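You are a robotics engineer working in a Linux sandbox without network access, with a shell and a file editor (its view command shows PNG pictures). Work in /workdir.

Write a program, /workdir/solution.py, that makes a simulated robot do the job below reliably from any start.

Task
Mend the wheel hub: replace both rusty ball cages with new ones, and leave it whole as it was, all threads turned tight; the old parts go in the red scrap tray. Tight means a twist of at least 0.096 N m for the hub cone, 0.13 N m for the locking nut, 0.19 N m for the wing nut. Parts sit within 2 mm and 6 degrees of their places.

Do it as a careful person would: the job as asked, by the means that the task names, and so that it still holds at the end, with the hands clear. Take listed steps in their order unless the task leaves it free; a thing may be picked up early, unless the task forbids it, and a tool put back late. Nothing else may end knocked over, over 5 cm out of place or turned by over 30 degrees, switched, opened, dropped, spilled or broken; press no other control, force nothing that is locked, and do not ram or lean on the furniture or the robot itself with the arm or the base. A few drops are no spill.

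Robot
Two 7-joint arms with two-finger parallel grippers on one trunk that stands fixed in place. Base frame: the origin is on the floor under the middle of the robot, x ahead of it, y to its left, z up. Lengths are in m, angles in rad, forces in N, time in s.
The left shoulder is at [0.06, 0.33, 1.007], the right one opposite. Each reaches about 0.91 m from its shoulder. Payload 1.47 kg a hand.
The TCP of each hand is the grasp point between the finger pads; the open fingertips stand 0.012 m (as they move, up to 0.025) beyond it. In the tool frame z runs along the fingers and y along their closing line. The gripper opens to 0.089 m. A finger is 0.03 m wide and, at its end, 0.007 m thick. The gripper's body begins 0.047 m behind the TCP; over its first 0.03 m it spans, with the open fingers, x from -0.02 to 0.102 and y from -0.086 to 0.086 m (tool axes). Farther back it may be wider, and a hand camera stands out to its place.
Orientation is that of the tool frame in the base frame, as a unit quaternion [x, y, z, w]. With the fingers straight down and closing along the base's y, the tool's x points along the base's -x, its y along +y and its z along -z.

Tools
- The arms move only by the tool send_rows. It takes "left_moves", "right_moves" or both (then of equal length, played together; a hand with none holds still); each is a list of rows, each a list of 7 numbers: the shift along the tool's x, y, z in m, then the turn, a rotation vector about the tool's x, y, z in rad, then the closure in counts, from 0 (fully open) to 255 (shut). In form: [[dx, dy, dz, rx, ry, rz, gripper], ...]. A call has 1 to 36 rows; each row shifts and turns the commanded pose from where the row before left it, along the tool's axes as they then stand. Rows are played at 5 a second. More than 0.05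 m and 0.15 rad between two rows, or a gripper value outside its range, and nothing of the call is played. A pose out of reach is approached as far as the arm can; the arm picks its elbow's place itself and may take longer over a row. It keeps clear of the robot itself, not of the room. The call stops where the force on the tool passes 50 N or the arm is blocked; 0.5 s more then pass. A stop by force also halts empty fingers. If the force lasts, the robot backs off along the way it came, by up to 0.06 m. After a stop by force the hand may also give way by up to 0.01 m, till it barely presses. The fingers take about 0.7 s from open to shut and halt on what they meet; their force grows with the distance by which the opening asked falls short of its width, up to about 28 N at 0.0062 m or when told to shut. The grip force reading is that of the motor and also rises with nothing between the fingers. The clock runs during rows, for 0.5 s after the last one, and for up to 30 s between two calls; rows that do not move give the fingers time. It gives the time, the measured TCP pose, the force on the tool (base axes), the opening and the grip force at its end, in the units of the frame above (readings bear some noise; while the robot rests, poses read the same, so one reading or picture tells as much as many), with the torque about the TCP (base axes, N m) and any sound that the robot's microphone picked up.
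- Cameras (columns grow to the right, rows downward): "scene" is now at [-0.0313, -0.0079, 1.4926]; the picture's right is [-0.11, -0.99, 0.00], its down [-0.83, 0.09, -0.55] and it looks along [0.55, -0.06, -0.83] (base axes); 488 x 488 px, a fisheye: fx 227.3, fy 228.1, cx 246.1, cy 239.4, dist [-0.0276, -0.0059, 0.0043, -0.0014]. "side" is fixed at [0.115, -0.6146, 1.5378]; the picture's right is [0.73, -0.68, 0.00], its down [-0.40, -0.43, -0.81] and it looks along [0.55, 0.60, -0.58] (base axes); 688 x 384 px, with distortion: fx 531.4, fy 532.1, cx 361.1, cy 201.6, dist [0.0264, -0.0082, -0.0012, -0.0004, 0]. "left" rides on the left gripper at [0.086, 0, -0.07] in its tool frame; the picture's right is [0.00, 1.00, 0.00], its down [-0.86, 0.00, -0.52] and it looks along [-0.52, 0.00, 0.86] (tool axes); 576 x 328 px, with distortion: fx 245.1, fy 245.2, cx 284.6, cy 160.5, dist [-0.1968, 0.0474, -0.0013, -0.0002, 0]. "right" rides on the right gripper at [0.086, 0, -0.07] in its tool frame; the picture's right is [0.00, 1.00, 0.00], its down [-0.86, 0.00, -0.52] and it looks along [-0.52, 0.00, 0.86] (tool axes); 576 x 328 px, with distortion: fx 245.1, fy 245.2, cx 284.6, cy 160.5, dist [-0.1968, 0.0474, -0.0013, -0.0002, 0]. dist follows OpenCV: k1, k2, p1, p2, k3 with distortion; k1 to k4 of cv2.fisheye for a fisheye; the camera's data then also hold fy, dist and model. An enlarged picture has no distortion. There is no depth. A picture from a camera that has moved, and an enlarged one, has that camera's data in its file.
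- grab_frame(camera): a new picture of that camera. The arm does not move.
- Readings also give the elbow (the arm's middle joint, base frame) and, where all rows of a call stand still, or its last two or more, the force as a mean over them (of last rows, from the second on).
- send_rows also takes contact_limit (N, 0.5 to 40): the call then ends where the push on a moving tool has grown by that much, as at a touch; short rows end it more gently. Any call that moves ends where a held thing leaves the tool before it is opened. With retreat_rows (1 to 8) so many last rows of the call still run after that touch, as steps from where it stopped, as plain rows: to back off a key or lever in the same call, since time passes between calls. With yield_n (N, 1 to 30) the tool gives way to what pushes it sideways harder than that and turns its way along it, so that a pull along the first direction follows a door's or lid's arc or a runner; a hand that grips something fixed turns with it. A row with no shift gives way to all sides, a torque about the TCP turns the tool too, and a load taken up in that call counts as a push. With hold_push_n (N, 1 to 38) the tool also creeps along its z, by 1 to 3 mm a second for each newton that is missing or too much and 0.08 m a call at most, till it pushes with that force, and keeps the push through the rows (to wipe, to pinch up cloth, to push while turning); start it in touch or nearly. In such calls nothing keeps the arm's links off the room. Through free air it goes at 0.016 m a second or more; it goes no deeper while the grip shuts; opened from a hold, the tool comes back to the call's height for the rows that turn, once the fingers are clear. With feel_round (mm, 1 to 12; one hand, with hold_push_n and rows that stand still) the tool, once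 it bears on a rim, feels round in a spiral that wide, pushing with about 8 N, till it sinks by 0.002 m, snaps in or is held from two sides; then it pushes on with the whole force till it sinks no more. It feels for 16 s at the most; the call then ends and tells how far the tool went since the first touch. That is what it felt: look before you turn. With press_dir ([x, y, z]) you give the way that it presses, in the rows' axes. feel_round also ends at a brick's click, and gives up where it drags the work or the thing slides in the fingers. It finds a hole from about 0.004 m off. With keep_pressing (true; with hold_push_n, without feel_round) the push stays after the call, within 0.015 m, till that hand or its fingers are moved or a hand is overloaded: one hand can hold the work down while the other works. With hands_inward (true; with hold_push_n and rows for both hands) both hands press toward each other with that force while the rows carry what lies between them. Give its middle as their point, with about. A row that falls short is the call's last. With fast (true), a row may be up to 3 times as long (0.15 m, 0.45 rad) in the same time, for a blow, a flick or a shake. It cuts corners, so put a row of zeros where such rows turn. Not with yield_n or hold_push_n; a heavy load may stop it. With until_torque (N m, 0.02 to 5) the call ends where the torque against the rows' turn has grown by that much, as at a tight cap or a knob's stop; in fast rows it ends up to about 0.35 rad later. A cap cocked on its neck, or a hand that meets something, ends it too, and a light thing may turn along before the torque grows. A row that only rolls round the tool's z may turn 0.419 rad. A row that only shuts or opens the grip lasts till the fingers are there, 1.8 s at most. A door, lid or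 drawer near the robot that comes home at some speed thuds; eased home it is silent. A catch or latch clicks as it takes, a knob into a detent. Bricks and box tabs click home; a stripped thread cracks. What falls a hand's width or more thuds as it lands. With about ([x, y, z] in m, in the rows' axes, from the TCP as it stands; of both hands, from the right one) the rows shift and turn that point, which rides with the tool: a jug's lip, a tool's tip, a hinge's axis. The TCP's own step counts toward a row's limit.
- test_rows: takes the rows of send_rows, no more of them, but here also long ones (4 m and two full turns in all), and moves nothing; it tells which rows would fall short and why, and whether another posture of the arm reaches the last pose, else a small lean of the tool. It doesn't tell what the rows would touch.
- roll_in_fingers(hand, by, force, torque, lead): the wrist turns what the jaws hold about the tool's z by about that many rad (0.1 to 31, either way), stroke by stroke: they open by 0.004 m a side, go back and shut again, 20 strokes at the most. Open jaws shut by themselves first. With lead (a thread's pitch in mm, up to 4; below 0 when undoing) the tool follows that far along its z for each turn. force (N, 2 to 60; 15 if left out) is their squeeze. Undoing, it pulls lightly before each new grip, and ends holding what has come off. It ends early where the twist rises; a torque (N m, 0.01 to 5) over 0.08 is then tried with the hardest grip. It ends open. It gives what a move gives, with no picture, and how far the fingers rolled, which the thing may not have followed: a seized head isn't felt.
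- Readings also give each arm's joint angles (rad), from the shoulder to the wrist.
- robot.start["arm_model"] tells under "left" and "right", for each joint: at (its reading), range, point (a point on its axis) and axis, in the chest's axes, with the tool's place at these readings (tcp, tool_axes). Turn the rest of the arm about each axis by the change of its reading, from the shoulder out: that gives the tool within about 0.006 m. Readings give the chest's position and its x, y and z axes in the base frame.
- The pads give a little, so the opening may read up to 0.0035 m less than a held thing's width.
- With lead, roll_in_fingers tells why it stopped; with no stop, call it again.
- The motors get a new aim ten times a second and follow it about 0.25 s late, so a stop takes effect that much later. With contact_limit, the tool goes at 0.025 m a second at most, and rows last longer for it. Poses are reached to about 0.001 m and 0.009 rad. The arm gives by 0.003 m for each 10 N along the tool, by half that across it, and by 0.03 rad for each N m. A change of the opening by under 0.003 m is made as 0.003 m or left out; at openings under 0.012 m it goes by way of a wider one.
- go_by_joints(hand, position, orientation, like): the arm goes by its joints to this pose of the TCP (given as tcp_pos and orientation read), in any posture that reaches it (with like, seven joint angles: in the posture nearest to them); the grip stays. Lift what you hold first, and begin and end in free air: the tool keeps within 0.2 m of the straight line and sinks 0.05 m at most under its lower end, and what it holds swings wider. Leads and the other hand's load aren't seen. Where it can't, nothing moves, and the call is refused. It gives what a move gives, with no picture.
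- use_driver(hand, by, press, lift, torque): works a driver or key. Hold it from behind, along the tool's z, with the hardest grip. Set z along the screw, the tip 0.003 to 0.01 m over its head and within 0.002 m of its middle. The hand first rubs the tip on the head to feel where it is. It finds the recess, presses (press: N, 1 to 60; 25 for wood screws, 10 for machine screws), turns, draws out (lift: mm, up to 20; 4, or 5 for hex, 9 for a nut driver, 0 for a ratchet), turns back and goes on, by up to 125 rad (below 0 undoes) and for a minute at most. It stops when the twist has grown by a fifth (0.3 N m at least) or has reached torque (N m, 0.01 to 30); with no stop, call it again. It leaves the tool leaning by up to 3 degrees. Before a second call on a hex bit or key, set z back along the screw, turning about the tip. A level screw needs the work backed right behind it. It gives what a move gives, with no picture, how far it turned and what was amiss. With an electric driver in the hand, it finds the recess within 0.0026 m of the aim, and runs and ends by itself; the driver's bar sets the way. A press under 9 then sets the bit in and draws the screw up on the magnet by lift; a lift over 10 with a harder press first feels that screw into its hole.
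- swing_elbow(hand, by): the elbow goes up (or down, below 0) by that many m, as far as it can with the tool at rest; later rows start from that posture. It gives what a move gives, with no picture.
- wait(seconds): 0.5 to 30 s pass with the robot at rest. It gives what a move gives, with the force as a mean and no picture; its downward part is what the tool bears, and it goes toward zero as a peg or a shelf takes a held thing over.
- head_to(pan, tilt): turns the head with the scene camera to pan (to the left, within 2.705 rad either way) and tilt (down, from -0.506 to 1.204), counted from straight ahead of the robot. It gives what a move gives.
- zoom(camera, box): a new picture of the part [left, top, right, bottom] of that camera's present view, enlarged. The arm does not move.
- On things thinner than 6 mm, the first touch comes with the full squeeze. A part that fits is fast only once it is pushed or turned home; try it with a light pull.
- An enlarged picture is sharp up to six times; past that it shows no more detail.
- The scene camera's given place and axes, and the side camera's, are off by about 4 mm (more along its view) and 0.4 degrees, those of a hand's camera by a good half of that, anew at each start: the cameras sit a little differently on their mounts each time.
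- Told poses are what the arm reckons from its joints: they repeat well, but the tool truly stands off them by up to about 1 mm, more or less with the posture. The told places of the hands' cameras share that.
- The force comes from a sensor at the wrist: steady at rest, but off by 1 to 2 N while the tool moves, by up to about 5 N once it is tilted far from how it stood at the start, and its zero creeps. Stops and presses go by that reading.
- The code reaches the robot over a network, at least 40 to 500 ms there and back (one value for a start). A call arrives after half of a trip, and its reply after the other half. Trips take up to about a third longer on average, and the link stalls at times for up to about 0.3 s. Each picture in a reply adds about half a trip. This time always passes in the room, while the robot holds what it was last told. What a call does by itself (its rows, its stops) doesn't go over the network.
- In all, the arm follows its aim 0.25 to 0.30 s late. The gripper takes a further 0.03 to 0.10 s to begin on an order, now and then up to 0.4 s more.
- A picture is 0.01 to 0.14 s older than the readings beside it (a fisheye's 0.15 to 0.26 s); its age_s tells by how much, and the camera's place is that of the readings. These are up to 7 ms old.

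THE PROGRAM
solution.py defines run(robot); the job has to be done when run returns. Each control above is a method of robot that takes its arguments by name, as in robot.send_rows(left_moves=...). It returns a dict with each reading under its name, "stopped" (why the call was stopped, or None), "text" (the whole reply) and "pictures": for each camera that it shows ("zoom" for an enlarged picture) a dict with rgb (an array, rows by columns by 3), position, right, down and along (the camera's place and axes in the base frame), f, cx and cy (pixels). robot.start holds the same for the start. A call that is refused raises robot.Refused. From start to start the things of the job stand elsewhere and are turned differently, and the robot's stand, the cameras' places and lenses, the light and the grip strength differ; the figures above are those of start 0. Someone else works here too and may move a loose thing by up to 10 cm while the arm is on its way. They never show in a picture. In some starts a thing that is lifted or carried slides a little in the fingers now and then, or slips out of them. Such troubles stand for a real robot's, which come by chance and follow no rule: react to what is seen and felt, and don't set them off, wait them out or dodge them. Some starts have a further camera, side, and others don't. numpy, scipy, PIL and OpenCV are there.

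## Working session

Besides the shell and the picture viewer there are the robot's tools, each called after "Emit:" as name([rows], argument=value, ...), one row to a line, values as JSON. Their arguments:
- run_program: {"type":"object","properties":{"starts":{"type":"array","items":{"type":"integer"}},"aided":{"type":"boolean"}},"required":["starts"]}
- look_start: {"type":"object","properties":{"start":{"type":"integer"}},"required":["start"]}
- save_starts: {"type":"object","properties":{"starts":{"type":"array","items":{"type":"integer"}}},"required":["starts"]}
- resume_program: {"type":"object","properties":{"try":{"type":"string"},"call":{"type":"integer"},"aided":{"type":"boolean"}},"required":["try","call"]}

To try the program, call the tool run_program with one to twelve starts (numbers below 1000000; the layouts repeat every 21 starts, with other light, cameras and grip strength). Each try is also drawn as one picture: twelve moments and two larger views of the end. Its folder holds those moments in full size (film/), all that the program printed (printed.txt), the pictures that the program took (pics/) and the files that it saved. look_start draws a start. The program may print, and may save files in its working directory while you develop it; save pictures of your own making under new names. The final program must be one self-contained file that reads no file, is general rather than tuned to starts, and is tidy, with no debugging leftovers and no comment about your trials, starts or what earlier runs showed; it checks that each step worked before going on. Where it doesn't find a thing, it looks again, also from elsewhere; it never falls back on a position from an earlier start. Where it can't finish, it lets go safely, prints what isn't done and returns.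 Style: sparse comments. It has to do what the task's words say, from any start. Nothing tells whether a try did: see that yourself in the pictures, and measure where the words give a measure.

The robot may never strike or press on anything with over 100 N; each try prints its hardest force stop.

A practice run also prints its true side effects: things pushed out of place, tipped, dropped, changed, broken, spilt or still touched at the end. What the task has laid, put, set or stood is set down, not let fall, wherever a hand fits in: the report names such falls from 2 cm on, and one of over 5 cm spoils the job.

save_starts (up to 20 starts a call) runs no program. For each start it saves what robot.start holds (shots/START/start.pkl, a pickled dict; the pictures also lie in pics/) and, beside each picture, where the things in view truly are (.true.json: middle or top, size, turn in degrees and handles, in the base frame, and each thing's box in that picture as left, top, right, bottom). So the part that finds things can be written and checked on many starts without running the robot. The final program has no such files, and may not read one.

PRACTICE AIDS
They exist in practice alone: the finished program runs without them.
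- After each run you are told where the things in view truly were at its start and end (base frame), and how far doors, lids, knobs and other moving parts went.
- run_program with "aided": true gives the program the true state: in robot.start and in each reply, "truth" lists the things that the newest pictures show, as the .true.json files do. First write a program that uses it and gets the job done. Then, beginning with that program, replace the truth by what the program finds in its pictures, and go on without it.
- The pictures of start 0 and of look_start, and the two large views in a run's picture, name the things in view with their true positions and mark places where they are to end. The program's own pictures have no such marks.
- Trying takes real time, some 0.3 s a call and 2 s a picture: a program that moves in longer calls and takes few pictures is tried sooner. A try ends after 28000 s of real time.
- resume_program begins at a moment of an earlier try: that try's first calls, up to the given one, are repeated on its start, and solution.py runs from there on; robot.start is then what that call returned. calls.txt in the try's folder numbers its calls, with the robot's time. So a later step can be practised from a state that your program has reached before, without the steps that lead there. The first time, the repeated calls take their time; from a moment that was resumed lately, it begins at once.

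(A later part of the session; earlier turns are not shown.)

View /tmp/v/side0.png

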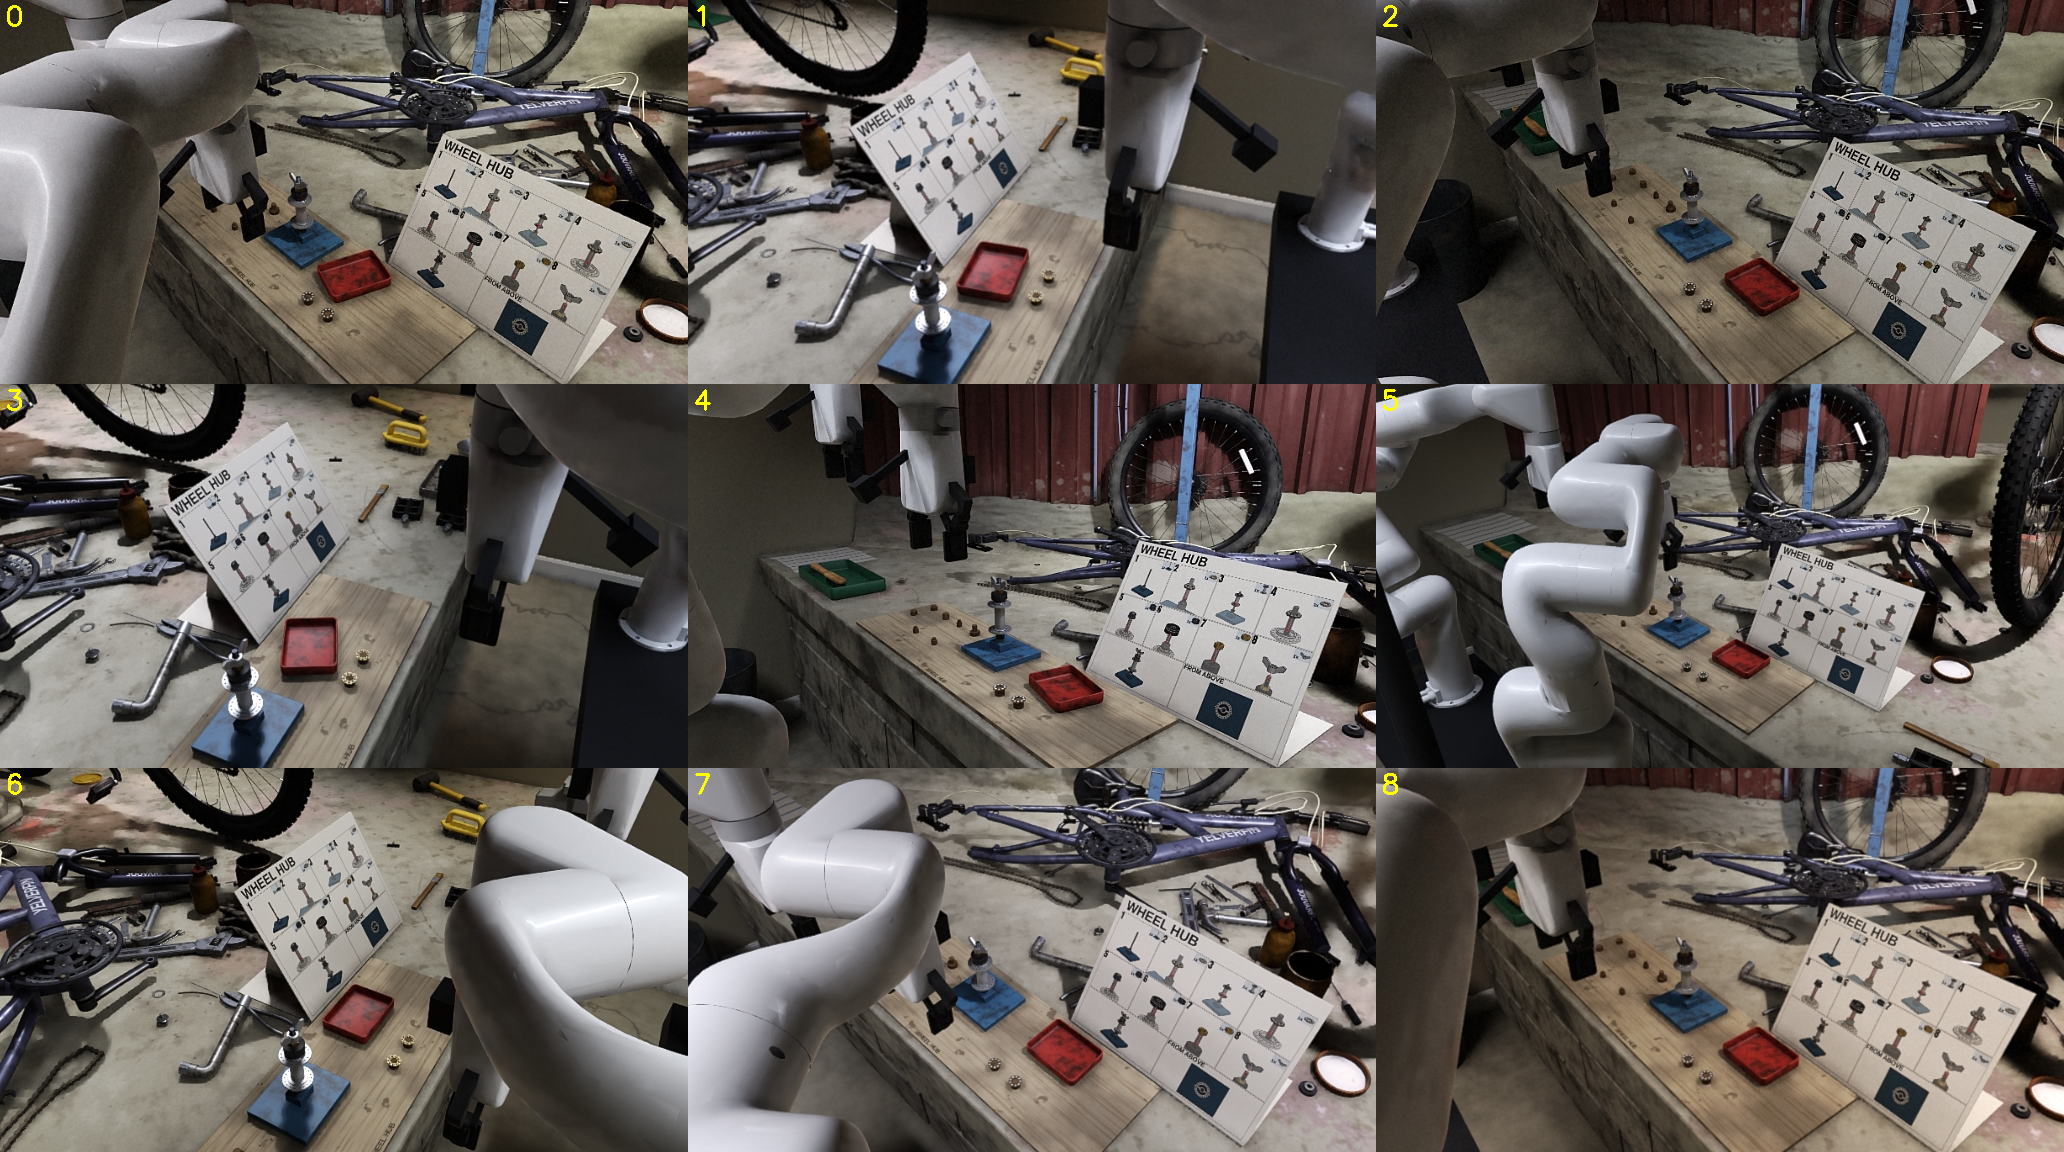

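View /tmp/v/left0.png

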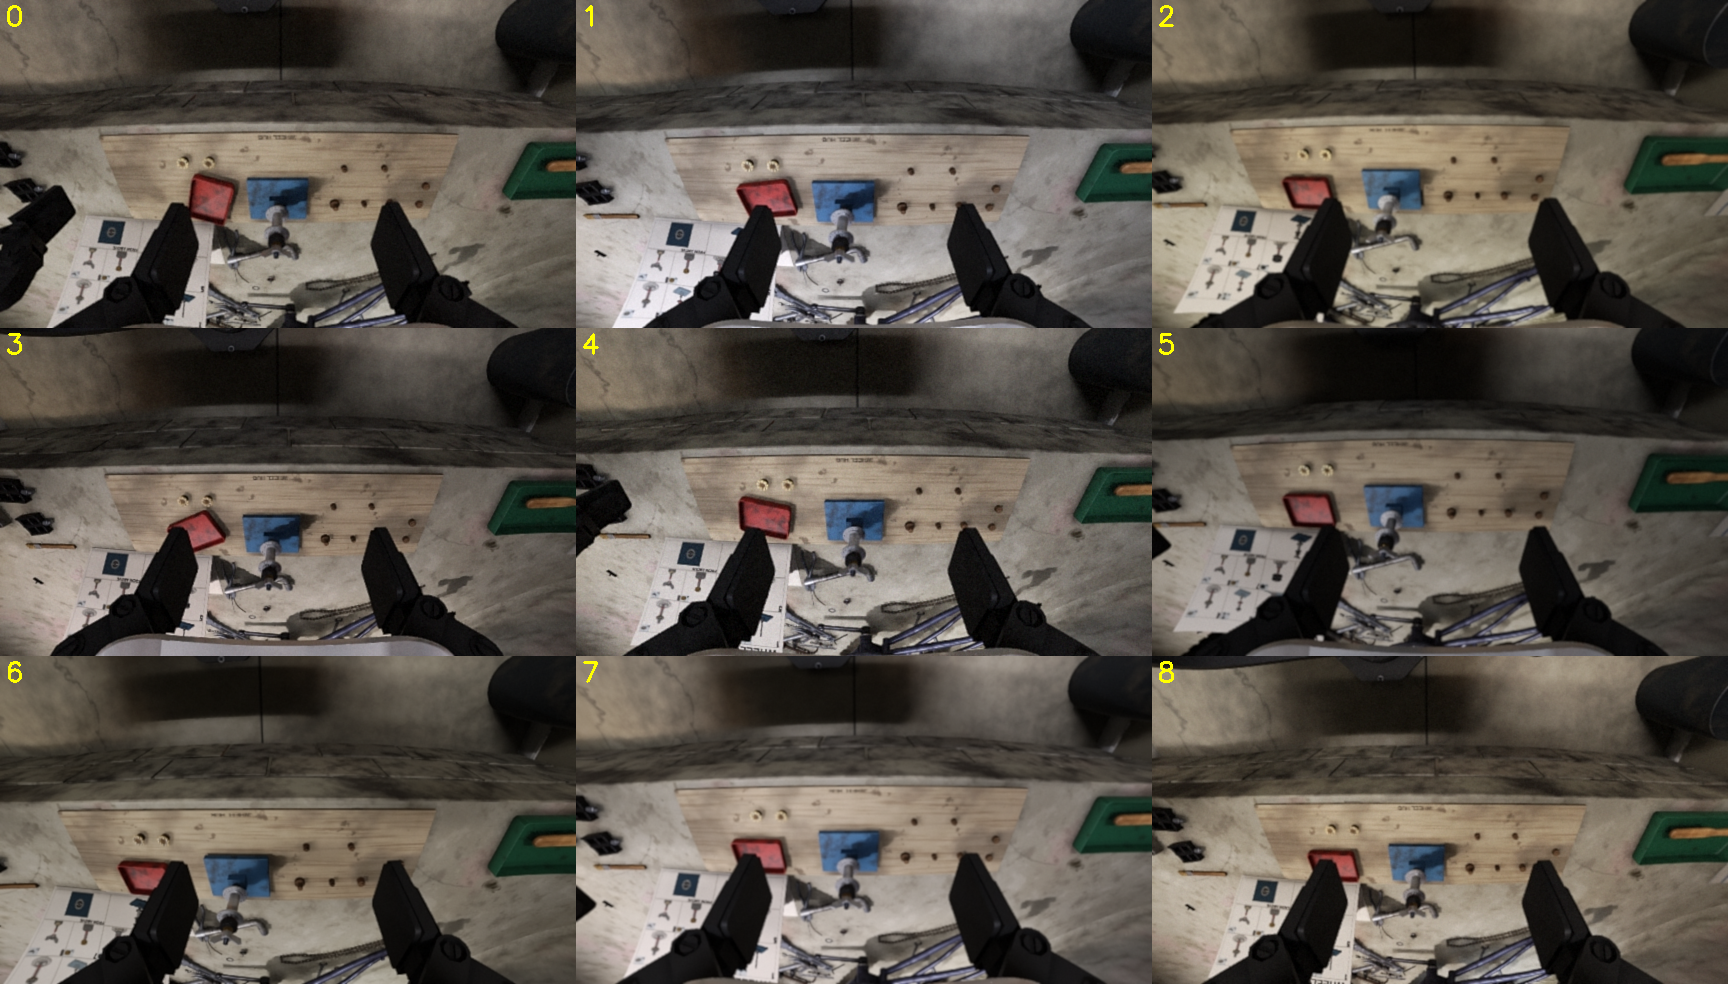

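```bash
cd /workdir; mkdir -p dev; cat > dev/lib0.py <<'E'
import numpy as np, cv2, pickle
from scipy.spatial.transform import Rotation as Rot

DOWN = Rot.from_quat([0, 1, 0, 0])

def down(yaw=0.0, pitch=0.0):
    return Rot.from_euler('z', yaw) * DOWN * Rot.from_euler('y', pitch)

class Bot:
    def __init__(s, robot):
        s.r = robot; s.last = robot.start; s.grip = {'left': 0, 'right': 0}; s.n = 0
    def call(s, name, **k):
        r = getattr(s.r, name)(**k)
        if 'left_tcp_pos' in r: s.last = r
        return r
    def pose(s, h):
        return np.array(s.last[h + '_tcp_pos']), Rot.from_quat(s.last[h + '_orientation'])
    def rows(s, h, p, R, step=0.045, rstep=0.14, grip=None, start=None):
        p0, R0 = start or s.pose(h)
        p = np.array(p, float)
        rv = (R0.inv() * R).as_rotvec()
        n = int(max(1, np.ceil(np.linalg.norm(p - p0) / step), np.ceil(np.linalg.norm(rv) / rstep)))
        g = s.grip[h] if grip is None else grip
        out = []
        for i in range(n):
            Ri = R0 * Rot.from_rotvec(rv * i / n)
            out.append([*map(float, Ri.inv().apply((p - p0) / n)), *map(float, rv / n), int(g)])
        return out
    def move(s, h, p, R=None, step=0.045, rstep=0.14, grip=None, **k):
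        R = s.pose(h)[1] if R is None else R
        rows = s.rows(h, p, R, step, rstep, grip)
        if grip is not None: s.grip[h] = grip
        for i in range(0, len(rows), 36):
            r = s.call('send_rows', **{h + '_moves': rows[i:i + 36]}, **k)
            if r['stopped']: break
        return r
    def save(s, name, pic):
        cv2.imwrite(name + '.png', pic['rgb'][:, :, ::-1])
        pickle.dump(pic, open(name + '.pkl', 'wb'))

def project(pic, P):
    P = np.atleast_2d(P) - pic['position']
    c = np.stack([P @ pic['right'], P @ pic['down'], P @ pic['along']], -1)
    x, y = c[:, 0] / c[:, 2], c[:, 1] / c[:, 2]
    d = pic.get('dist')
    if d is not None and pic.get('model') == 'fisheye':
        r = np.hypot(x, y); t = np.arctan(r)
        k = t * (1 + d[0]*t**2 + d[1]*t**4 + d[2]*t**6 + d[3]*t**8) / np.maximum(r, 1e-9)
        x, y = x * k, y * k
    elif d is not None:
        r2 = x*x + y*y; k = 1 + d[0]*r2 + d[1]*r2**2 + d[4]*r2**3
        x, y = x*k + 2*d[2]*x*y + d[3]*(r2 + 2*x*x), y*k + d[2]*(r2 + 2*y*y) + 2*d[3]*x*y
    return np.stack([pic['f'] * x + pic['cx'], pic.get('fy', pic['f']) * y + pic['cy']], -1)
E
cat > dev/e1.py <<'E'
def run(robot):
    b = Bot(robot)
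    def zoom(cam, P, half, name):
        pic = b.call('grab_frame', camera=cam)['pictures'][cam]
        b.save(name + '_full', pic)
        u, v = project(pic, P)[0]
        r = b.call('zoom', camera=cam, box=[int(u - half), int(v - half), int(u + half), int(v + half)])
        z = r['pictures']['zoom']; b.save(name, z)
        print(name, u, v, z['rgb'].shape, {k: v for k, v in z.items() if k != 'rgb'}); print(r['text'])
    r = b.call('zoom', camera='side', box=[385, 120, 665, 384]); b.save('sheet', r['pictures']['zoom'])
    r = b.call('zoom', camera='side', box=[400, 140, 540, 280]); b.save('sheet1', r['pictures']['zoom'])
    r = b.call('zoom', camera='side', box=[510, 190, 650, 330]); b.save('sheet2', r['pictures']['zoom'])
    zoom('side', [0.65, 0.15, 0.86], 55, 'hubside')
    r = b.move('left', [0.55, 0.15, 1.0], down(0, 0.5)); print(r['text']); print(r['pictures'].keys())
    zoom('left', [0.65, 0.15, 0.89], 70, 'hub1')
    r = b.move('left', [0.57, 0.15, 0.93], down(0, -0.6)); print(r['text'])
    zoom('left', [0.65, 0.15, 0.89], 70, 'hub2')
    zoom('left', [0.65, 0.15, 0.82], 70, 'hub3')
    r = b.move('left', [0.57, 0.35, 0.95], down(0, 0)); print(r['text'])
    r = b.move('left', [0.60, 0.40, 0.88], down(0, 0)); print(r['text'])
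    zoom('left', [0.65, 0.33, 0.77], 70, 'pegs1')
    zoom('left', [0.65, 0.45, 0.77], 70, 'pegs2')
    zoom('left', [0.56, 0.38, 0.77], 100, 'pegs3')
    r = b.move('right', [0.52, -0.03, 0.85], down(0, 0)); print(r['text'])
    zoom('right', [0.545, -0.03, 0.774], 70, 'cages')
E
cat dev/lib0.py dev/e1.py > solution.py
```

```text
(no output)
```

Emit:
run_program(starts=[0])

```text
start 0: the program crashed; ended at 3 s after 8 calls; force stops 0; side effects: none; picture: runs/002_start0/film.png
truly, at the start (base frame, m): new ball cage middle [0.545, 0.0, 0.774], turned -90.0 degrees; hub shell middle [0.65, 0.15, 0.85], turned -90.0 degrees; new ball cage middle [0.545, -0.06, 0.774], turned -90.0 degrees; dust shield middle [0.65, 0.15, 0.898], turned -90.0 degrees; locking nut middle [0.65, 0.15, 0.909], turned -90.0 degrees; wing nut middle [0.65, 0.15, 0.925], turned -90.0 degrees; red scrap tray top [0.653, -0.016, 0.763], turned -19.0 degrees; red scrap tray middle [0.653, -0.016, 0.771], turned -19.0 degrees
truly, at the end (base frame, m): new ball cage middle [0.545, 0.0, 0.774], turned -90.0 degrees; hub shell middle [0.65, 0.15, 0.85], turned -90.0 degrees; new ball cage middle [0.545, -0.06, 0.774], turned -90.0 degrees; dust shield middle [0.65, 0.15, 0.898], turned -90.0 degrees; locking nut middle [0.65, 0.15, 0.909], turned -90.0 degrees; wing nut middle [0.65, 0.15, 0.925], turned -90.0 degrees; rusty ball cage middle [0.65, 0.15, 0.886], turned -90.0 degrees; red scrap tray top [0.653, -0.016, 0.763], turned -19.0 degrees; axle jig middle [0.65, 0.15, 0.848], turned -90.0 degrees; hub board middle [0.61, 0.15, 0.767], turned -90.0 degrees; red scrap tray middle [0.653, -0.016, 0.771], turned -19.0 degrees; box spanner middle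 [0.878, 0.102, 0.767], turned -72.0 degrees; pliers handle middle [0.874, 0.01, 0.755], turned to -0.0 degrees (shut -6.0, open 32.0); pliers middle [0.866, 0.006, 0.755], turned -90.0 degrees
truly, parts that move: pliers handle turns from -6 (shut) to 32 (open) degrees: -0 at the start, -0 to -0 on the way, -0 at the end
hubside 301.3960480264766 207.11293711116048 (382, 688, 3) {'position': array([ 0.115 , -0.6146,  1.5378]), 'right': array([ 0.7324, -0.6808,  0.    ]), 'down': array([-0.3969, -0.427 , -0.8125]), 'along': array([ 0.5532,  0.5951, -0.5829]), 'f': 1848.5, 'cx': 552.7, 'cy': 172.2, 'age_s': 0.085}
3.48 times; it has an f, cx and cy of its own
time: 2.4
left_tcp_pos: [0.5495, 0.1492, 1.0001]
left_orientation: [-0.001, 0.969, 0.0, -0.249]
left_ft_force: [0.3, 0.2, 0.3]
left_wrist_torque: [-0.05, 0.03, 0.03]
left_gripper_width: 0.0888
left_grip_force: 0.1
left_joint angles: [0.67, 0.754, -0.737, 0.995, 0.515, 2.044, -3.061]
left_elbow: [0.2611, 0.2149, 1.194]
right_tcp_pos: [0.3851, -0.0687, 1.0988]
right_orientation: [0.0, 1.0, 0.0, 0.0]
right_ft_force: [-0.1, -0.3, -0.2]
right_wrist_torque: [0.05, 0.01, 0.0]
right_gripper_width: 0.0888
right_grip_force: 0.0
right_joint angles: [0.674, -0.202, 0.003, 1.878, 0.0, 1.464, -2.464]
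right_elbow: [0.0539, -0.335, 1.305]
left joints allow a turn about the tool's z of: [0.0, -6.283]
chest position: [-0.0003, -0.0001, 1.0068]
chest axes: [[1.0, 0.0, 0.0002], [0.0, 1.0, 0.0001], [-0.0002, -0.0001, 1.0]]
head pan, tilt: [-0.112, 0.988]
dict_keys([])
Traceback (most recent call last):
  File "solution.py", line 68, in run
    zoom('left', [0.65, 0.15, 0.89], 70, 'hub1')
    ~~~~^^^^^^^^^^^^^^^^^^^^^^^^^^^^^^^^^^^^^^^^
  File "solution.py", line 60, in zoom
    r = b.call('zoom', camera=cam, box=[int(u - half), int(v - half), int(u + half), int(v + half)])
  File "solution.py", line 13, in call
    r = getattr(s.r, name)(**k)
Refused: 369 is not a number from 0 to 328
```

```bash
cd /workdir; ls -R runs | head -60; cat runs/002_start0/calls.txt
```

```text
runs:
002_start0

runs/002_start0:
calls.txt
film
film.png
hub1_full.pkl
hub1_full.png
hubside.pkl
hubside.png
hubside_full.pkl
hubside_full.png
pics
printed.txt
sheet.pkl
sheet.png
sheet1.pkl
sheet1.png
sheet2.pkl
sheet2.png
solution.py

runs/002_start0/film:
00_0s.png
01_0s.png
02_0s.png
03_0s.png
04_0s.png
05_0s.png
06_3s.png
07_3s.png
08_3s.png
09_3s.png
10_3s.png
11_3s.png

runs/002_start0/pics:
000_left.json
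000_left.png
000_right.json
000_right.png
000_scene.json
000_scene.png
000_side.json
000_side.png
001_zoom.json
001_zoom.png
002_zoom.json
002_zoom.png
003_zoom.json
003_zoom.png
004_side.json
004_side.png
005_zoom.json
005_zoom.png
007_left.json
007_left.png
1 0.1 s zoom
2 0.2 s zoom
3 0.3 s zoom
4 0.4 s grab_frame
5 0.5 s zoom
6 2.4 s send_rows
7 2.4 s grab_frame
```

View /workdir/runs/002_start0/sheet1.png

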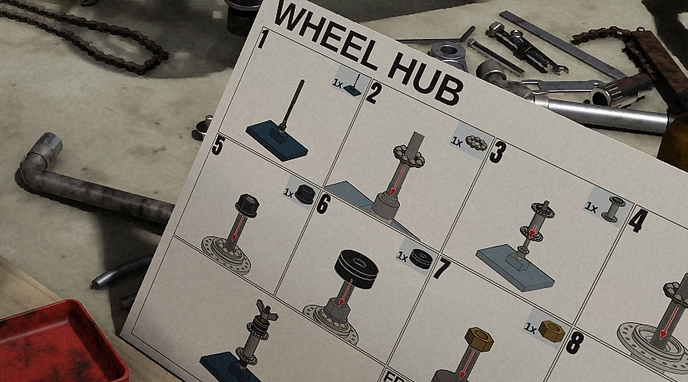

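View /workdir/runs/002_start0/sheet2.png

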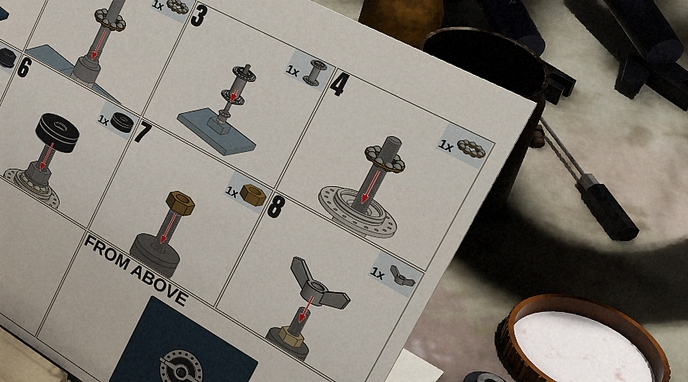

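View /workdir/runs/002_start0/hubside.png

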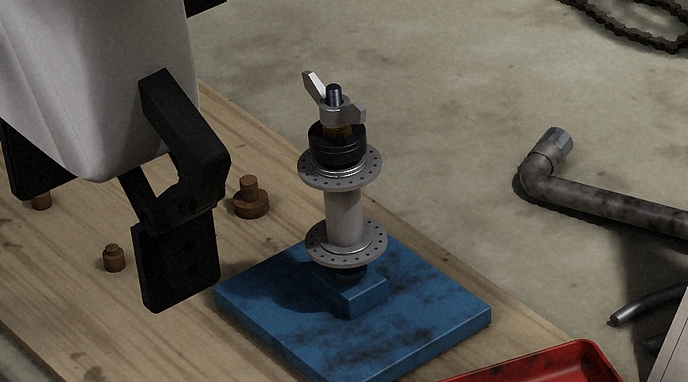

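View /workdir/runs/002_start0/film.png

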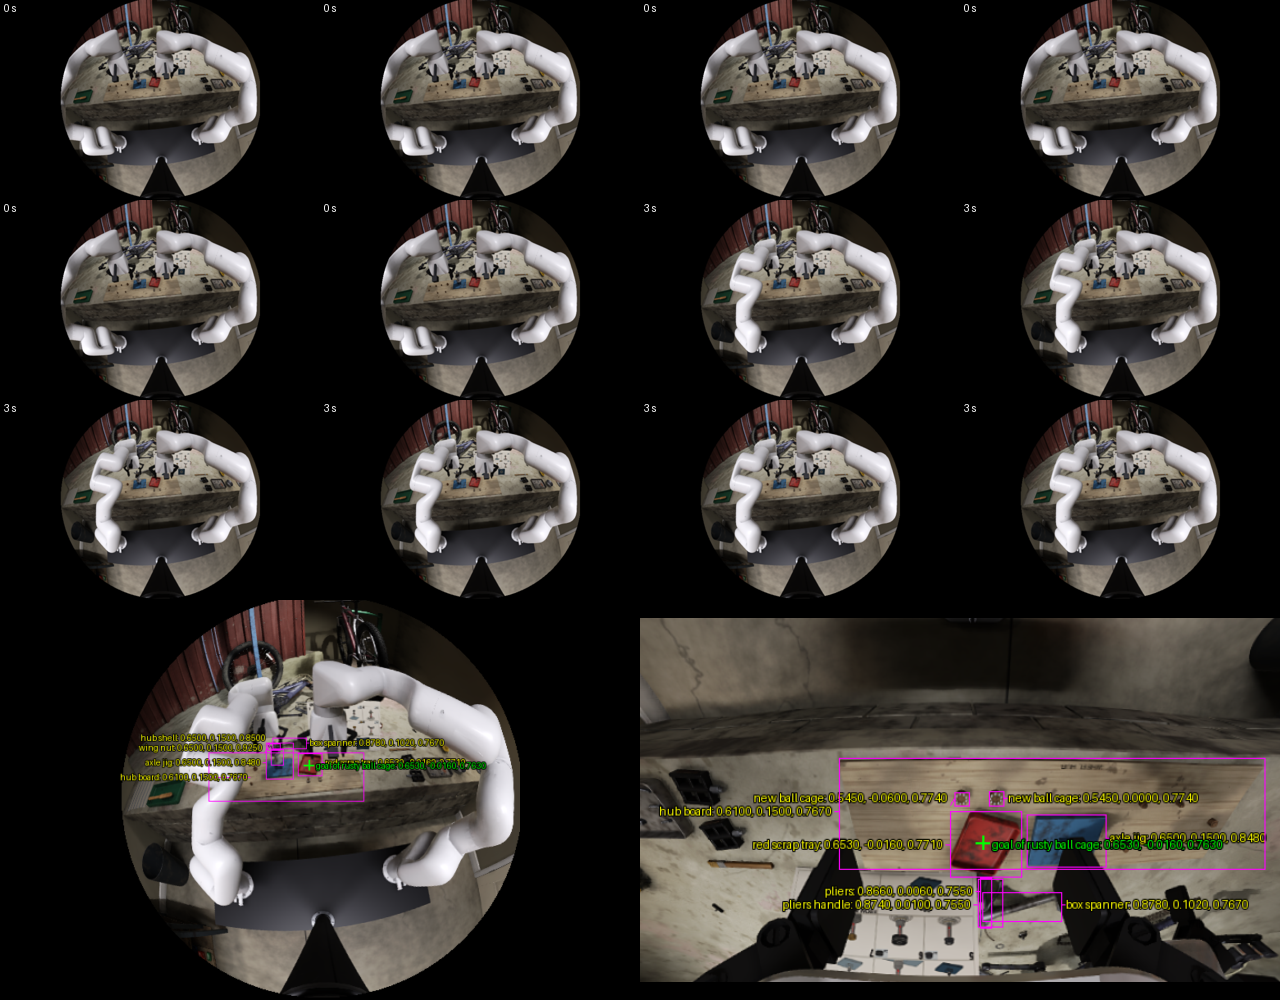

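```bash
cd /workdir; cat >> dev/lib0.py <<'E'

def zoomat(b, cam, P, half, name, full=True):
    pic = b.call('grab_frame', camera=cam)['pictures'][cam]
    if full: b.save(name + '_full', pic)
    H, W = pic['rgb'].shape[:2]
    u, v = project(pic, P)[0]
    hw = half * W / H
    u = np.clip(u, hw, W - hw); v = np.clip(v, half, H - half)
    r = b.call('zoom', camera=cam, box=[int(u - hw), int(v - half), int(u + hw), int(v + half)])
    z = r['pictures']['zoom']; b.save(name, z)
    print(name, u, v, z['rgb'].shape, {k: v for k, v in z.items() if k != 'rgb'}); print(r['text'])
    return z
E
cat > dev/e1.py <<'E'
def run(robot):
    b = Bot(robot)
    zoom = lambda *a: zoomat(b, *a)
    r = b.move('right', [0.35, -0.25, 1.1], down(0, 0))
    r = b.move('left', [0.57, 0.15, 0.93], down(0, -0.6)); print(r['text'])
    zoom('left', [0.65, 0.15, 0.91], 45, 'hub2')
    r = b.move('left', [0.56, 0.15, 0.87], down(0, -0.8)); print(r['text'])
    zoom('left', [0.65, 0.15, 0.90], 50, 'hub3')
    zoom('left', [0.65, 0.15, 0.81], 50, 'hub4')
    r = b.move('left', [0.53, 0.15, 1.0], down(0, 0))
    r = b.move('left', [0.65, 0.15, 1.0], down(0, 0))
    zoom('left', [0.65, 0.15, 0.92], 40, 'hub5')
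    r = b.move('left', [0.60, 0.40, 1.0], down(0, 0))
    r = b.move('left', [0.60, 0.40, 0.88], down(0, 0)); print(r['text'])
    zoom('left', [0.65, 0.33, 0.77], 40, 'pegs1')
    zoom('left', [0.65, 0.45, 0.77], 50, 'pegs2')
    zoom('left', [0.56, 0.38, 0.77], 60, 'pegs3')
    r = b.move('right', [0.52, -0.03, 0.85], down(0, 0)); print(r['text'])
    zoom('right', [0.545, -0.03, 0.774], 45, 'cages')
    r = b.move('right', [0.49, -0.03, 0.84], down(0, -0.5)); print(r['text'])
    zoom('right', [0.545, -0.0, 0.774], 28, 'cages2')
E
cat dev/lib0.py dev/e1.py > solution.py
```

```text
(no output)
```

Emit:
run_program(starts=[0])

```text
start 0: the program ran to its end; ended at 20 s after 27 calls; force stops 0; side effects: none; picture: runs/003_start0/film.png
truly, at the start (base frame, m): new ball cage middle [0.545, 0.0, 0.774], turned -90.0 degrees; hub shell middle [0.65, 0.15, 0.85], turned -90.0 degrees; new ball cage middle [0.545, -0.06, 0.774], turned -90.0 degrees; dust shield middle [0.65, 0.15, 0.898], turned -90.0 degrees; locking nut middle [0.65, 0.15, 0.909], turned -90.0 degrees; wing nut middle [0.65, 0.15, 0.925], turned -90.0 degrees; red scrap tray top [0.653, -0.016, 0.763], turned -19.0 degrees; red scrap tray middle [0.653, -0.016, 0.771], turned -19.0 degrees
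truly, at the end (base frame, m): new ball cage middle [0.545, 0.0, 0.774], turned -90.0 degrees; hub shell middle [0.65, 0.15, 0.85], turned -90.0 degrees; new ball cage middle [0.545, -0.06, 0.774], turned -90.0 degrees; dust shield middle [0.65, 0.15, 0.898], turned -90.0 degrees; locking nut middle [0.65, 0.15, 0.909], turned -90.0 degrees; wing nut middle [0.65, 0.15, 0.925], turned -90.0 degrees; rusty ball cage middle [0.65, 0.15, 0.814], turned -90.0 degrees; red scrap tray top [0.653, -0.016, 0.763], turned -19.0 degrees; red scrap tray middle [0.653, -0.016, 0.771], turned -19.0 degrees; hub board middle [0.61, 0.15, 0.767], turned -90.0 degrees; axle jig middle [0.65, 0.15, 0.848], turned -90.0 degrees; pliers handle middle [0.874, 0.01, 0.755], turned to -0.0 degrees (shut -6.0, open 32.0); pliers middle [0.866, 0.006, 0.755], turned -90.0 degrees; leaflet middle [0.841, -0.235, 0.883], turned -90.0 degrees; box spanner middle [0.878, 0.102, 0.767], turned -72.0 degrees; third length of chain middle [0.972, 0.557, 0.754], turned to -0.0 degrees (shut -100.0, open 100.0)
truly, parts that move: pliers handle turns from -6 (shut) to 32 (open) degrees: -0 at the start, -0 to -0 on the way, -0 at the end; third length of chain turns from -100 (shut) to 100 (open) degrees: -0 at the start, -0 to -0 on the way, -0 at the end; fourth length of chain turns from -100 (shut) to 100 (open) degrees: 0 at the start, 0 to 0 on the way, 0 at the end; second length of chain turns from -100 (shut) to 100 (open) degrees: -0 at the start, -0 to -0 on the way, -0 at the end; derailleur cage turns from 0 (shut) to 70 (open) degrees: -0 at the start, -0 to -0 on the way, -0 at the end; fifth length of chain turns from -100 (shut) to 100 (open) degrees: -0 at the start, -0 to -0 on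 the way, -0 at the end
y([ 0.5192, -0.0014, -0.8547]), 'f': 577.3, 'cx': 373.6, 'cy': 360.6, 'age_s': 0.021}
2.36 times; it has an f, cx and cy of its own
time: 17.8
left_tcp_pos: [0.5998, 0.4028, 0.8801]
left_orientation: [0.002, 1.0, 0.001, 0.001]
left_ft_force: [-0.1, 0.0, 0.1]
left_wrist_torque: [-0.02, 0.0, 0.0]
left_gripper_width: 0.0888
left_grip_force: 0.0
left_joint angles: [-0.89, 0.485, 0.867, 1.85, -0.438, 1.005, -2.983]
left_elbow: [0.196, 0.434, 1.2501]
right_tcp_pos: [0.5205, -0.0304, 0.8496]
right_orientation: [0.0, 1.0, -0.001, -0.001]
right_ft_force: [0.0, 0.0, -0.4]
right_wrist_torque: [0.0, 0.01, 0.0]
right_gripper_width: 0.0888
right_grip_force: 0.0
right_joint angles: [0.66, 0.398, -0.091, 1.873, 0.045, 0.876, -2.595]
right_elbow: [0.1909, -0.2351, 1.2569]
right joints allow a turn about the tool's z of: [6.283, -0.524]
chest position: [-0.0002, -0.0, 1.0068]
chest axes: [[1.0, 0.0001, 0.0], [-0.0001, 1.0, 0.0], [0.0, 0.0, 1.0]]
head pan, tilt: [-0.112, 0.988]
cages 286.95778266860935 185.304402645448 (326, 576, 3) {'position': array([ 0.4344, -0.0312,  0.9218]), 'right': array([ 9.0e-04,  1.0e+00, -2.2e-03]), 'down': array([8.56e-01, 4.00e-04, 5.17e-01]), 'along': array([ 0.517 , -0.0024, -0.856 ]), 'f': 857.5, 'cx': 282.6, 'cy': 73.3, 'age_s': 0.037}
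3.50 times; it has an f, cx and cy of its own
time: 19.6
left_tcp_pos: [0.5998, 0.4027, 0.8801]
left_orientation: [0.002, 1.0, 0.001, 0.001]
left_ft_force: [0.2, 0.1, 0.1]
left_wrist_torque: [-0.02, 0.02, 0.0]
left_gripper_width: 0.0888
left_grip_force: 0.1
left_joint angles: [-0.89, 0.485, 0.867, 1.85, -0.438, 1.005, -2.983]
left_elbow: [0.196, 0.434, 1.2501]
right_tcp_pos: [0.4896, -0.0291, 0.8409]
right_orientation: [0.001, 0.969, 0.0, 0.248]
right_ft_force: [-0.4, 0.6, -0.1]
right_wrist_torque: [-0.07, -0.05, -0.05]
right_gripper_width: 0.0888
right_grip_force: 0.1
right_joint angles: [1.018, 0.222, -0.387, 2.313, -0.785, 0.304, -1.765]
right_elbow: [0.136, -0.2451, 1.282]
right joints allow a turn about the tool's z of: [6.283, -1.396]
chest position: [-0.0002, -0.0, 1.0068]
chest axes: [[1.0, 0.0, 0.0], [0.0, 1.0, 0.0], [0.0, 0.0, 1.0]]
head pan, tilt: [-0.112, 0.988]
cages2 323.9102972233428 169.69943002287812 (326, 576, 3) {'position': array([ 0.3799, -0.0299,  0.8618]), 'right': array([2.2e-03, 1.0e+00, 9.0e-04]), 'down': array([ 0.5022, -0.0019,  0.8647]), 'along': array([ 0.8647, -0.0014, -0.5022]), 'f': 1384.2, 'cx': 60.3, 'cy': 113.1, 'age_s': 0.028}
5.65 times; it has an f, cx and cy of its own
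```

```bash
cd /workdir; cat > dev/mont.py <<'E'
import sys, cv2, numpy as np, glob
def mont(files, out, n=3, scale=1.0):
    ims=[]
    for f in files:
        im=cv2.imread(f)
        if scale!=1: im=cv2.resize(im,None,fx=scale,fy=scale,interpolation=cv2.INTER_AREA if scale<1 else cv2.INTER_CUBIC)
        cv2.putText(im,f.split('/')[-1][:-4],(4,16),0,0.5,(0,255,255),1)
        ims.append(im)
    H=max(i.shape[0] for i in ims); W=max(i.shape[1] for i in ims)
    ims=[cv2.copyMakeBorder(i,0,H-i.shape[0],0,W-i.shape[1],0) for i in ims]
    while len(ims)%n: ims.append(np.zeros_like(ims[0]))
    cv2.imwrite(out,np.vstack([np.hstack(ims[i:i+n]) for i in range(0,len(ims),n)]))
if __name__=='__main__':
    mont(sys.argv[4:],sys.argv[1],int(sys.argv[2]),float(sys.argv[3]))
E
cd runs/003_start0; python3 ../../dev/mont.py /tmp/v/m.png 3 1 hub2.png hub3.png hub4.png hub5.png pegs1.png pegs2.png pegs3.png cages.png cages2.png hub3_full.png pegs1_full.png hub5_full.png
```

```text
(no output)
```

View /tmp/v/m.png

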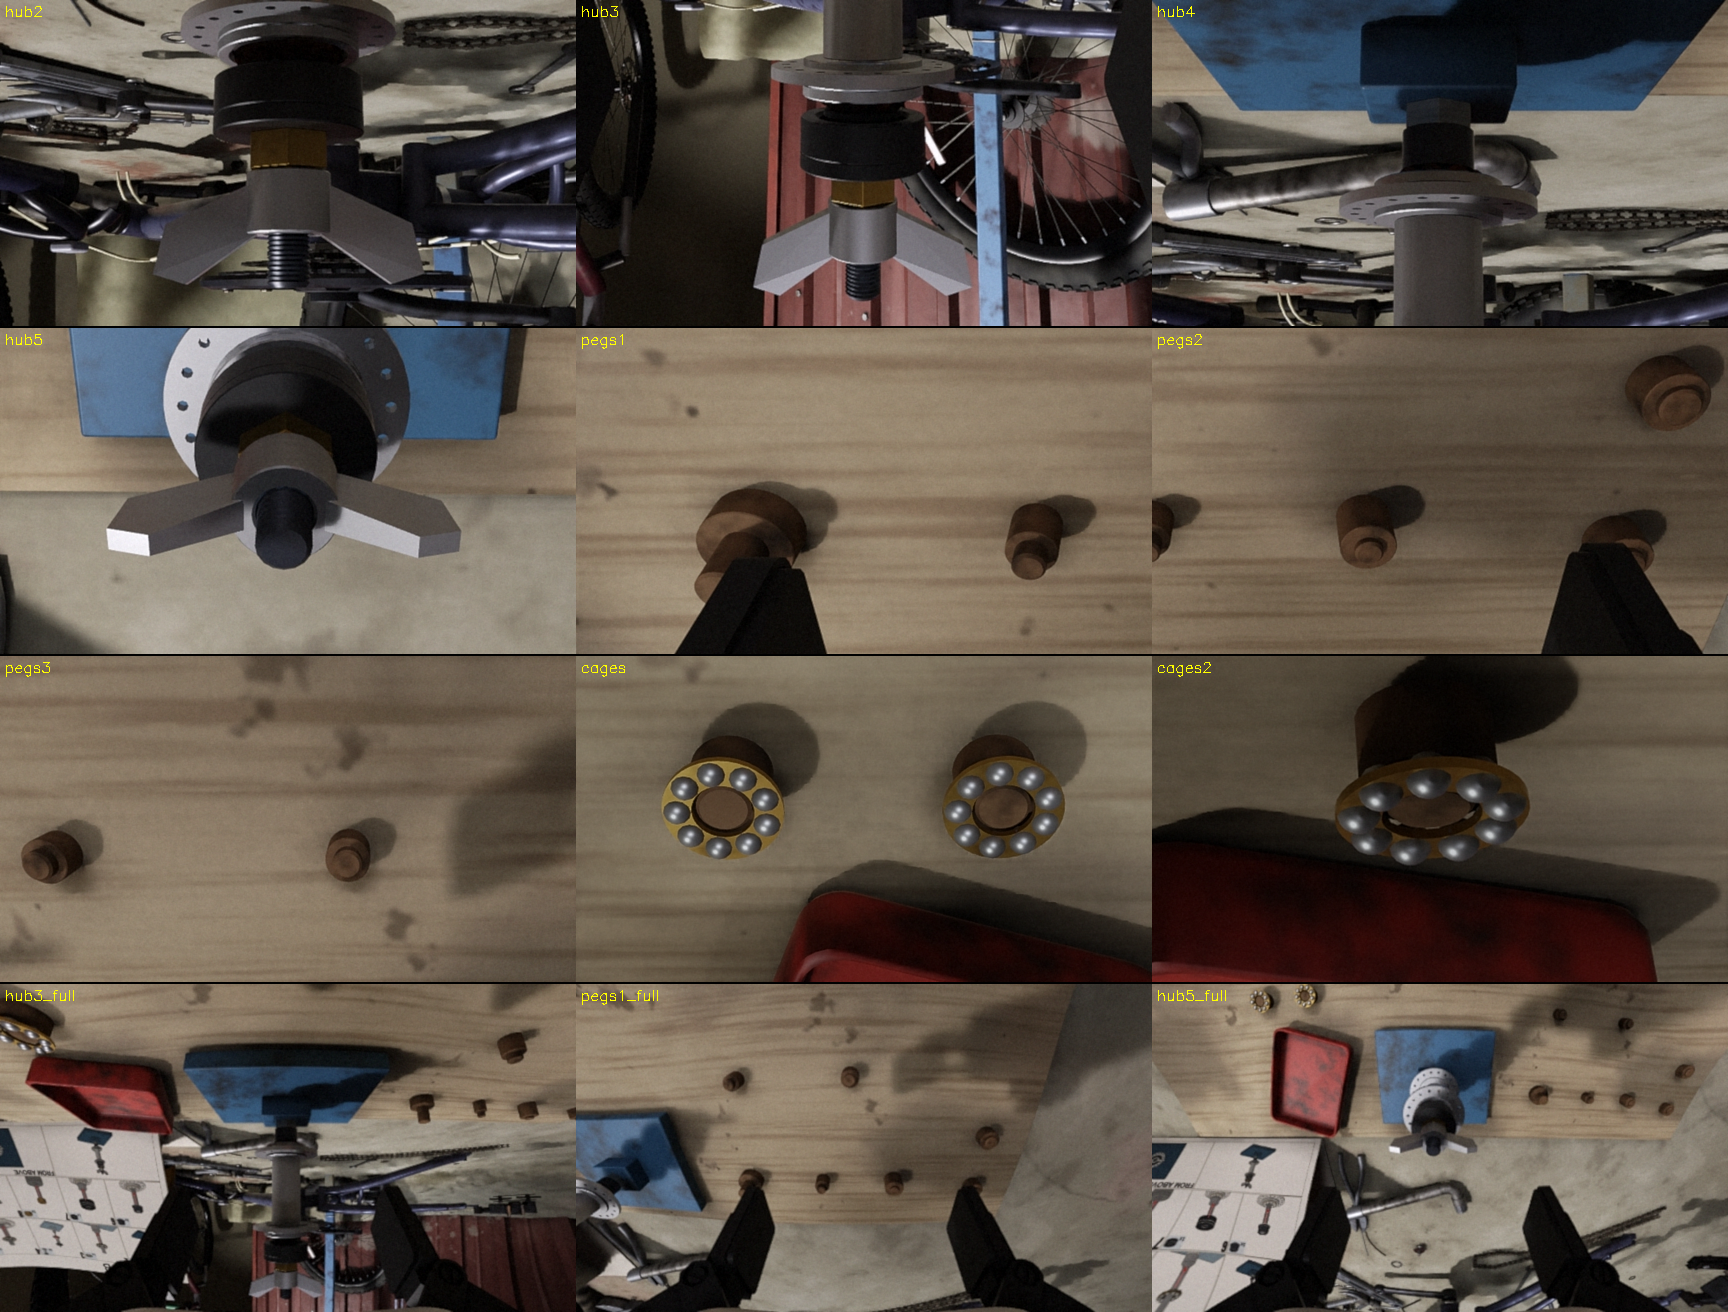

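```bash
cd /workdir; cat > dev/rect.py <<'E'
import sys, pickle, numpy as np, cv2
sys.path.insert(0,'/workdir/dev')
from lib0 import project
def vert(pic, c, zr, w=0.04, res=0.0001):
    """picture resampled on the vertical plane through c that faces the camera"""
    d=np.array(c[:2])-pic['position'][:2]; d/=np.linalg.norm(d)
    e=np.array([d[1],-d[0],0])
    us=np.arange(-w,w,res); zs=np.arange(zr[1],zr[0],-res)
    U,Z=np.meshgrid(us,zs)
    P=np.array([c[0],c[1],0])+U[...,None]*e+Z[...,None]*np.array([0,0,1.])
    uv=project(pic,P.reshape(-1,3)).reshape(*U.shape,2).astype(np.float32)
    im=cv2.remap(pic['rgb'][:,:,::-1].copy(),uv[...,0],uv[...,1],cv2.INTER_CUBIC)
    im=np.clip((im/255.)**0.6*255,0,255).astype(np.uint8)
    for z in np.arange(np.ceil(zr[0]*200)/200,zr[1],0.005):
        y=int(round((zr[1]-z)/res)); cv2.line(im,(0,y),(25,y),(0,255,0),1); cv2.putText(im,'%.3f'%z,(27,y+4),0,0.4,(0,255,0),1)
    for u in np.arange(-w,w,0.005):
        x=int(round((u+w)/res)); cv2.line(im,(x,0),(x,12),(0,255,0),1)
    return im
def flat(pic, c, z, w=0.04, res=0.0001, h=None):
    h=h or w
    X,Y=np.meshgrid(np.arange(h,-h,-res),np.arange(w,-w,-res),indexing='ij')
    P=np.stack([c[0]+X,c[1]+Y,np.full_like(X,z)],-1)
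    uv=project(pic,P.reshape(-1,3)).reshape(*X.shape,2).astype(np.float32)
    return cv2.remap(pic['rgb'][:,:,::-1].copy(),uv[...,0],uv[...,1],cv2.INTER_CUBIC)
L=lambda f: pickle.load(open(f,'rb'))
E
cat > /tmp/a.py <<'E'
import sys; sys.path.insert(0,'/workdir/dev')
from rect import *
a=vert(L('runs/003_start0/hub3.pkl'),(0.65,0.15),(0.865,0.945))
b=vert(L('runs/003_start0/hub2.pkl'),(0.65,0.15),(0.865,0.945))
cv2.imwrite('/tmp/v/m.png',np.hstack([a,b]))
E
python3 /tmp/a.py; grep -E "left_(tcp_pos|joint|elbow|orient)|left joints" runs/003_start0/printed.txt | head -20
```

```text
left_tcp_pos: [0.5694, 0.1504, 0.9291]
left_orientation: [0.0, 0.956, 0.001, 0.294]
left_joint angles: [1.033, 0.031, -0.7, 2.34, -0.688, 0.267, -2.183]
left_elbow: [0.1139, 0.3051, 1.2991]
left joints allow a turn about the tool's z of: [0.873, -5.236]
left_tcp_pos: [0.5608, 0.1491, 0.8711]
left_orientation: [0.0, 0.92, -0.003, 0.392]
left_joint angles: [1.136, 0.234, -0.848, 2.264, -2.021, 0.096, -0.78]
left_elbow: [0.1381, 0.254, 1.2841]
left joints allow a turn about the tool's z of: [3.491, -4.014]
left_tcp_pos: [0.5996, 0.4025, 0.88]
left_orientation: [0.002, 1.0, 0.001, 0.001]
left_joint angles: [-0.89, 0.485, 0.867, 1.852, -0.438, 1.005, -2.983]
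left_elbow: [0.196, 0.434, 1.2501]
left joints allow a turn about the tool's z of: [0.349, -6.283]
left_tcp_pos: [0.5998, 0.4028, 0.8801]
left_orientation: [0.002, 1.0, 0.001, 0.001]
left_joint angles: [-0.89, 0.485, 0.867, 1.85, -0.438, 1.005, -2.983]
left_elbow: [0.196, 0.434, 1.2501]
left_tcp_pos: [0.5998, 0.4027, 0.8801]
```

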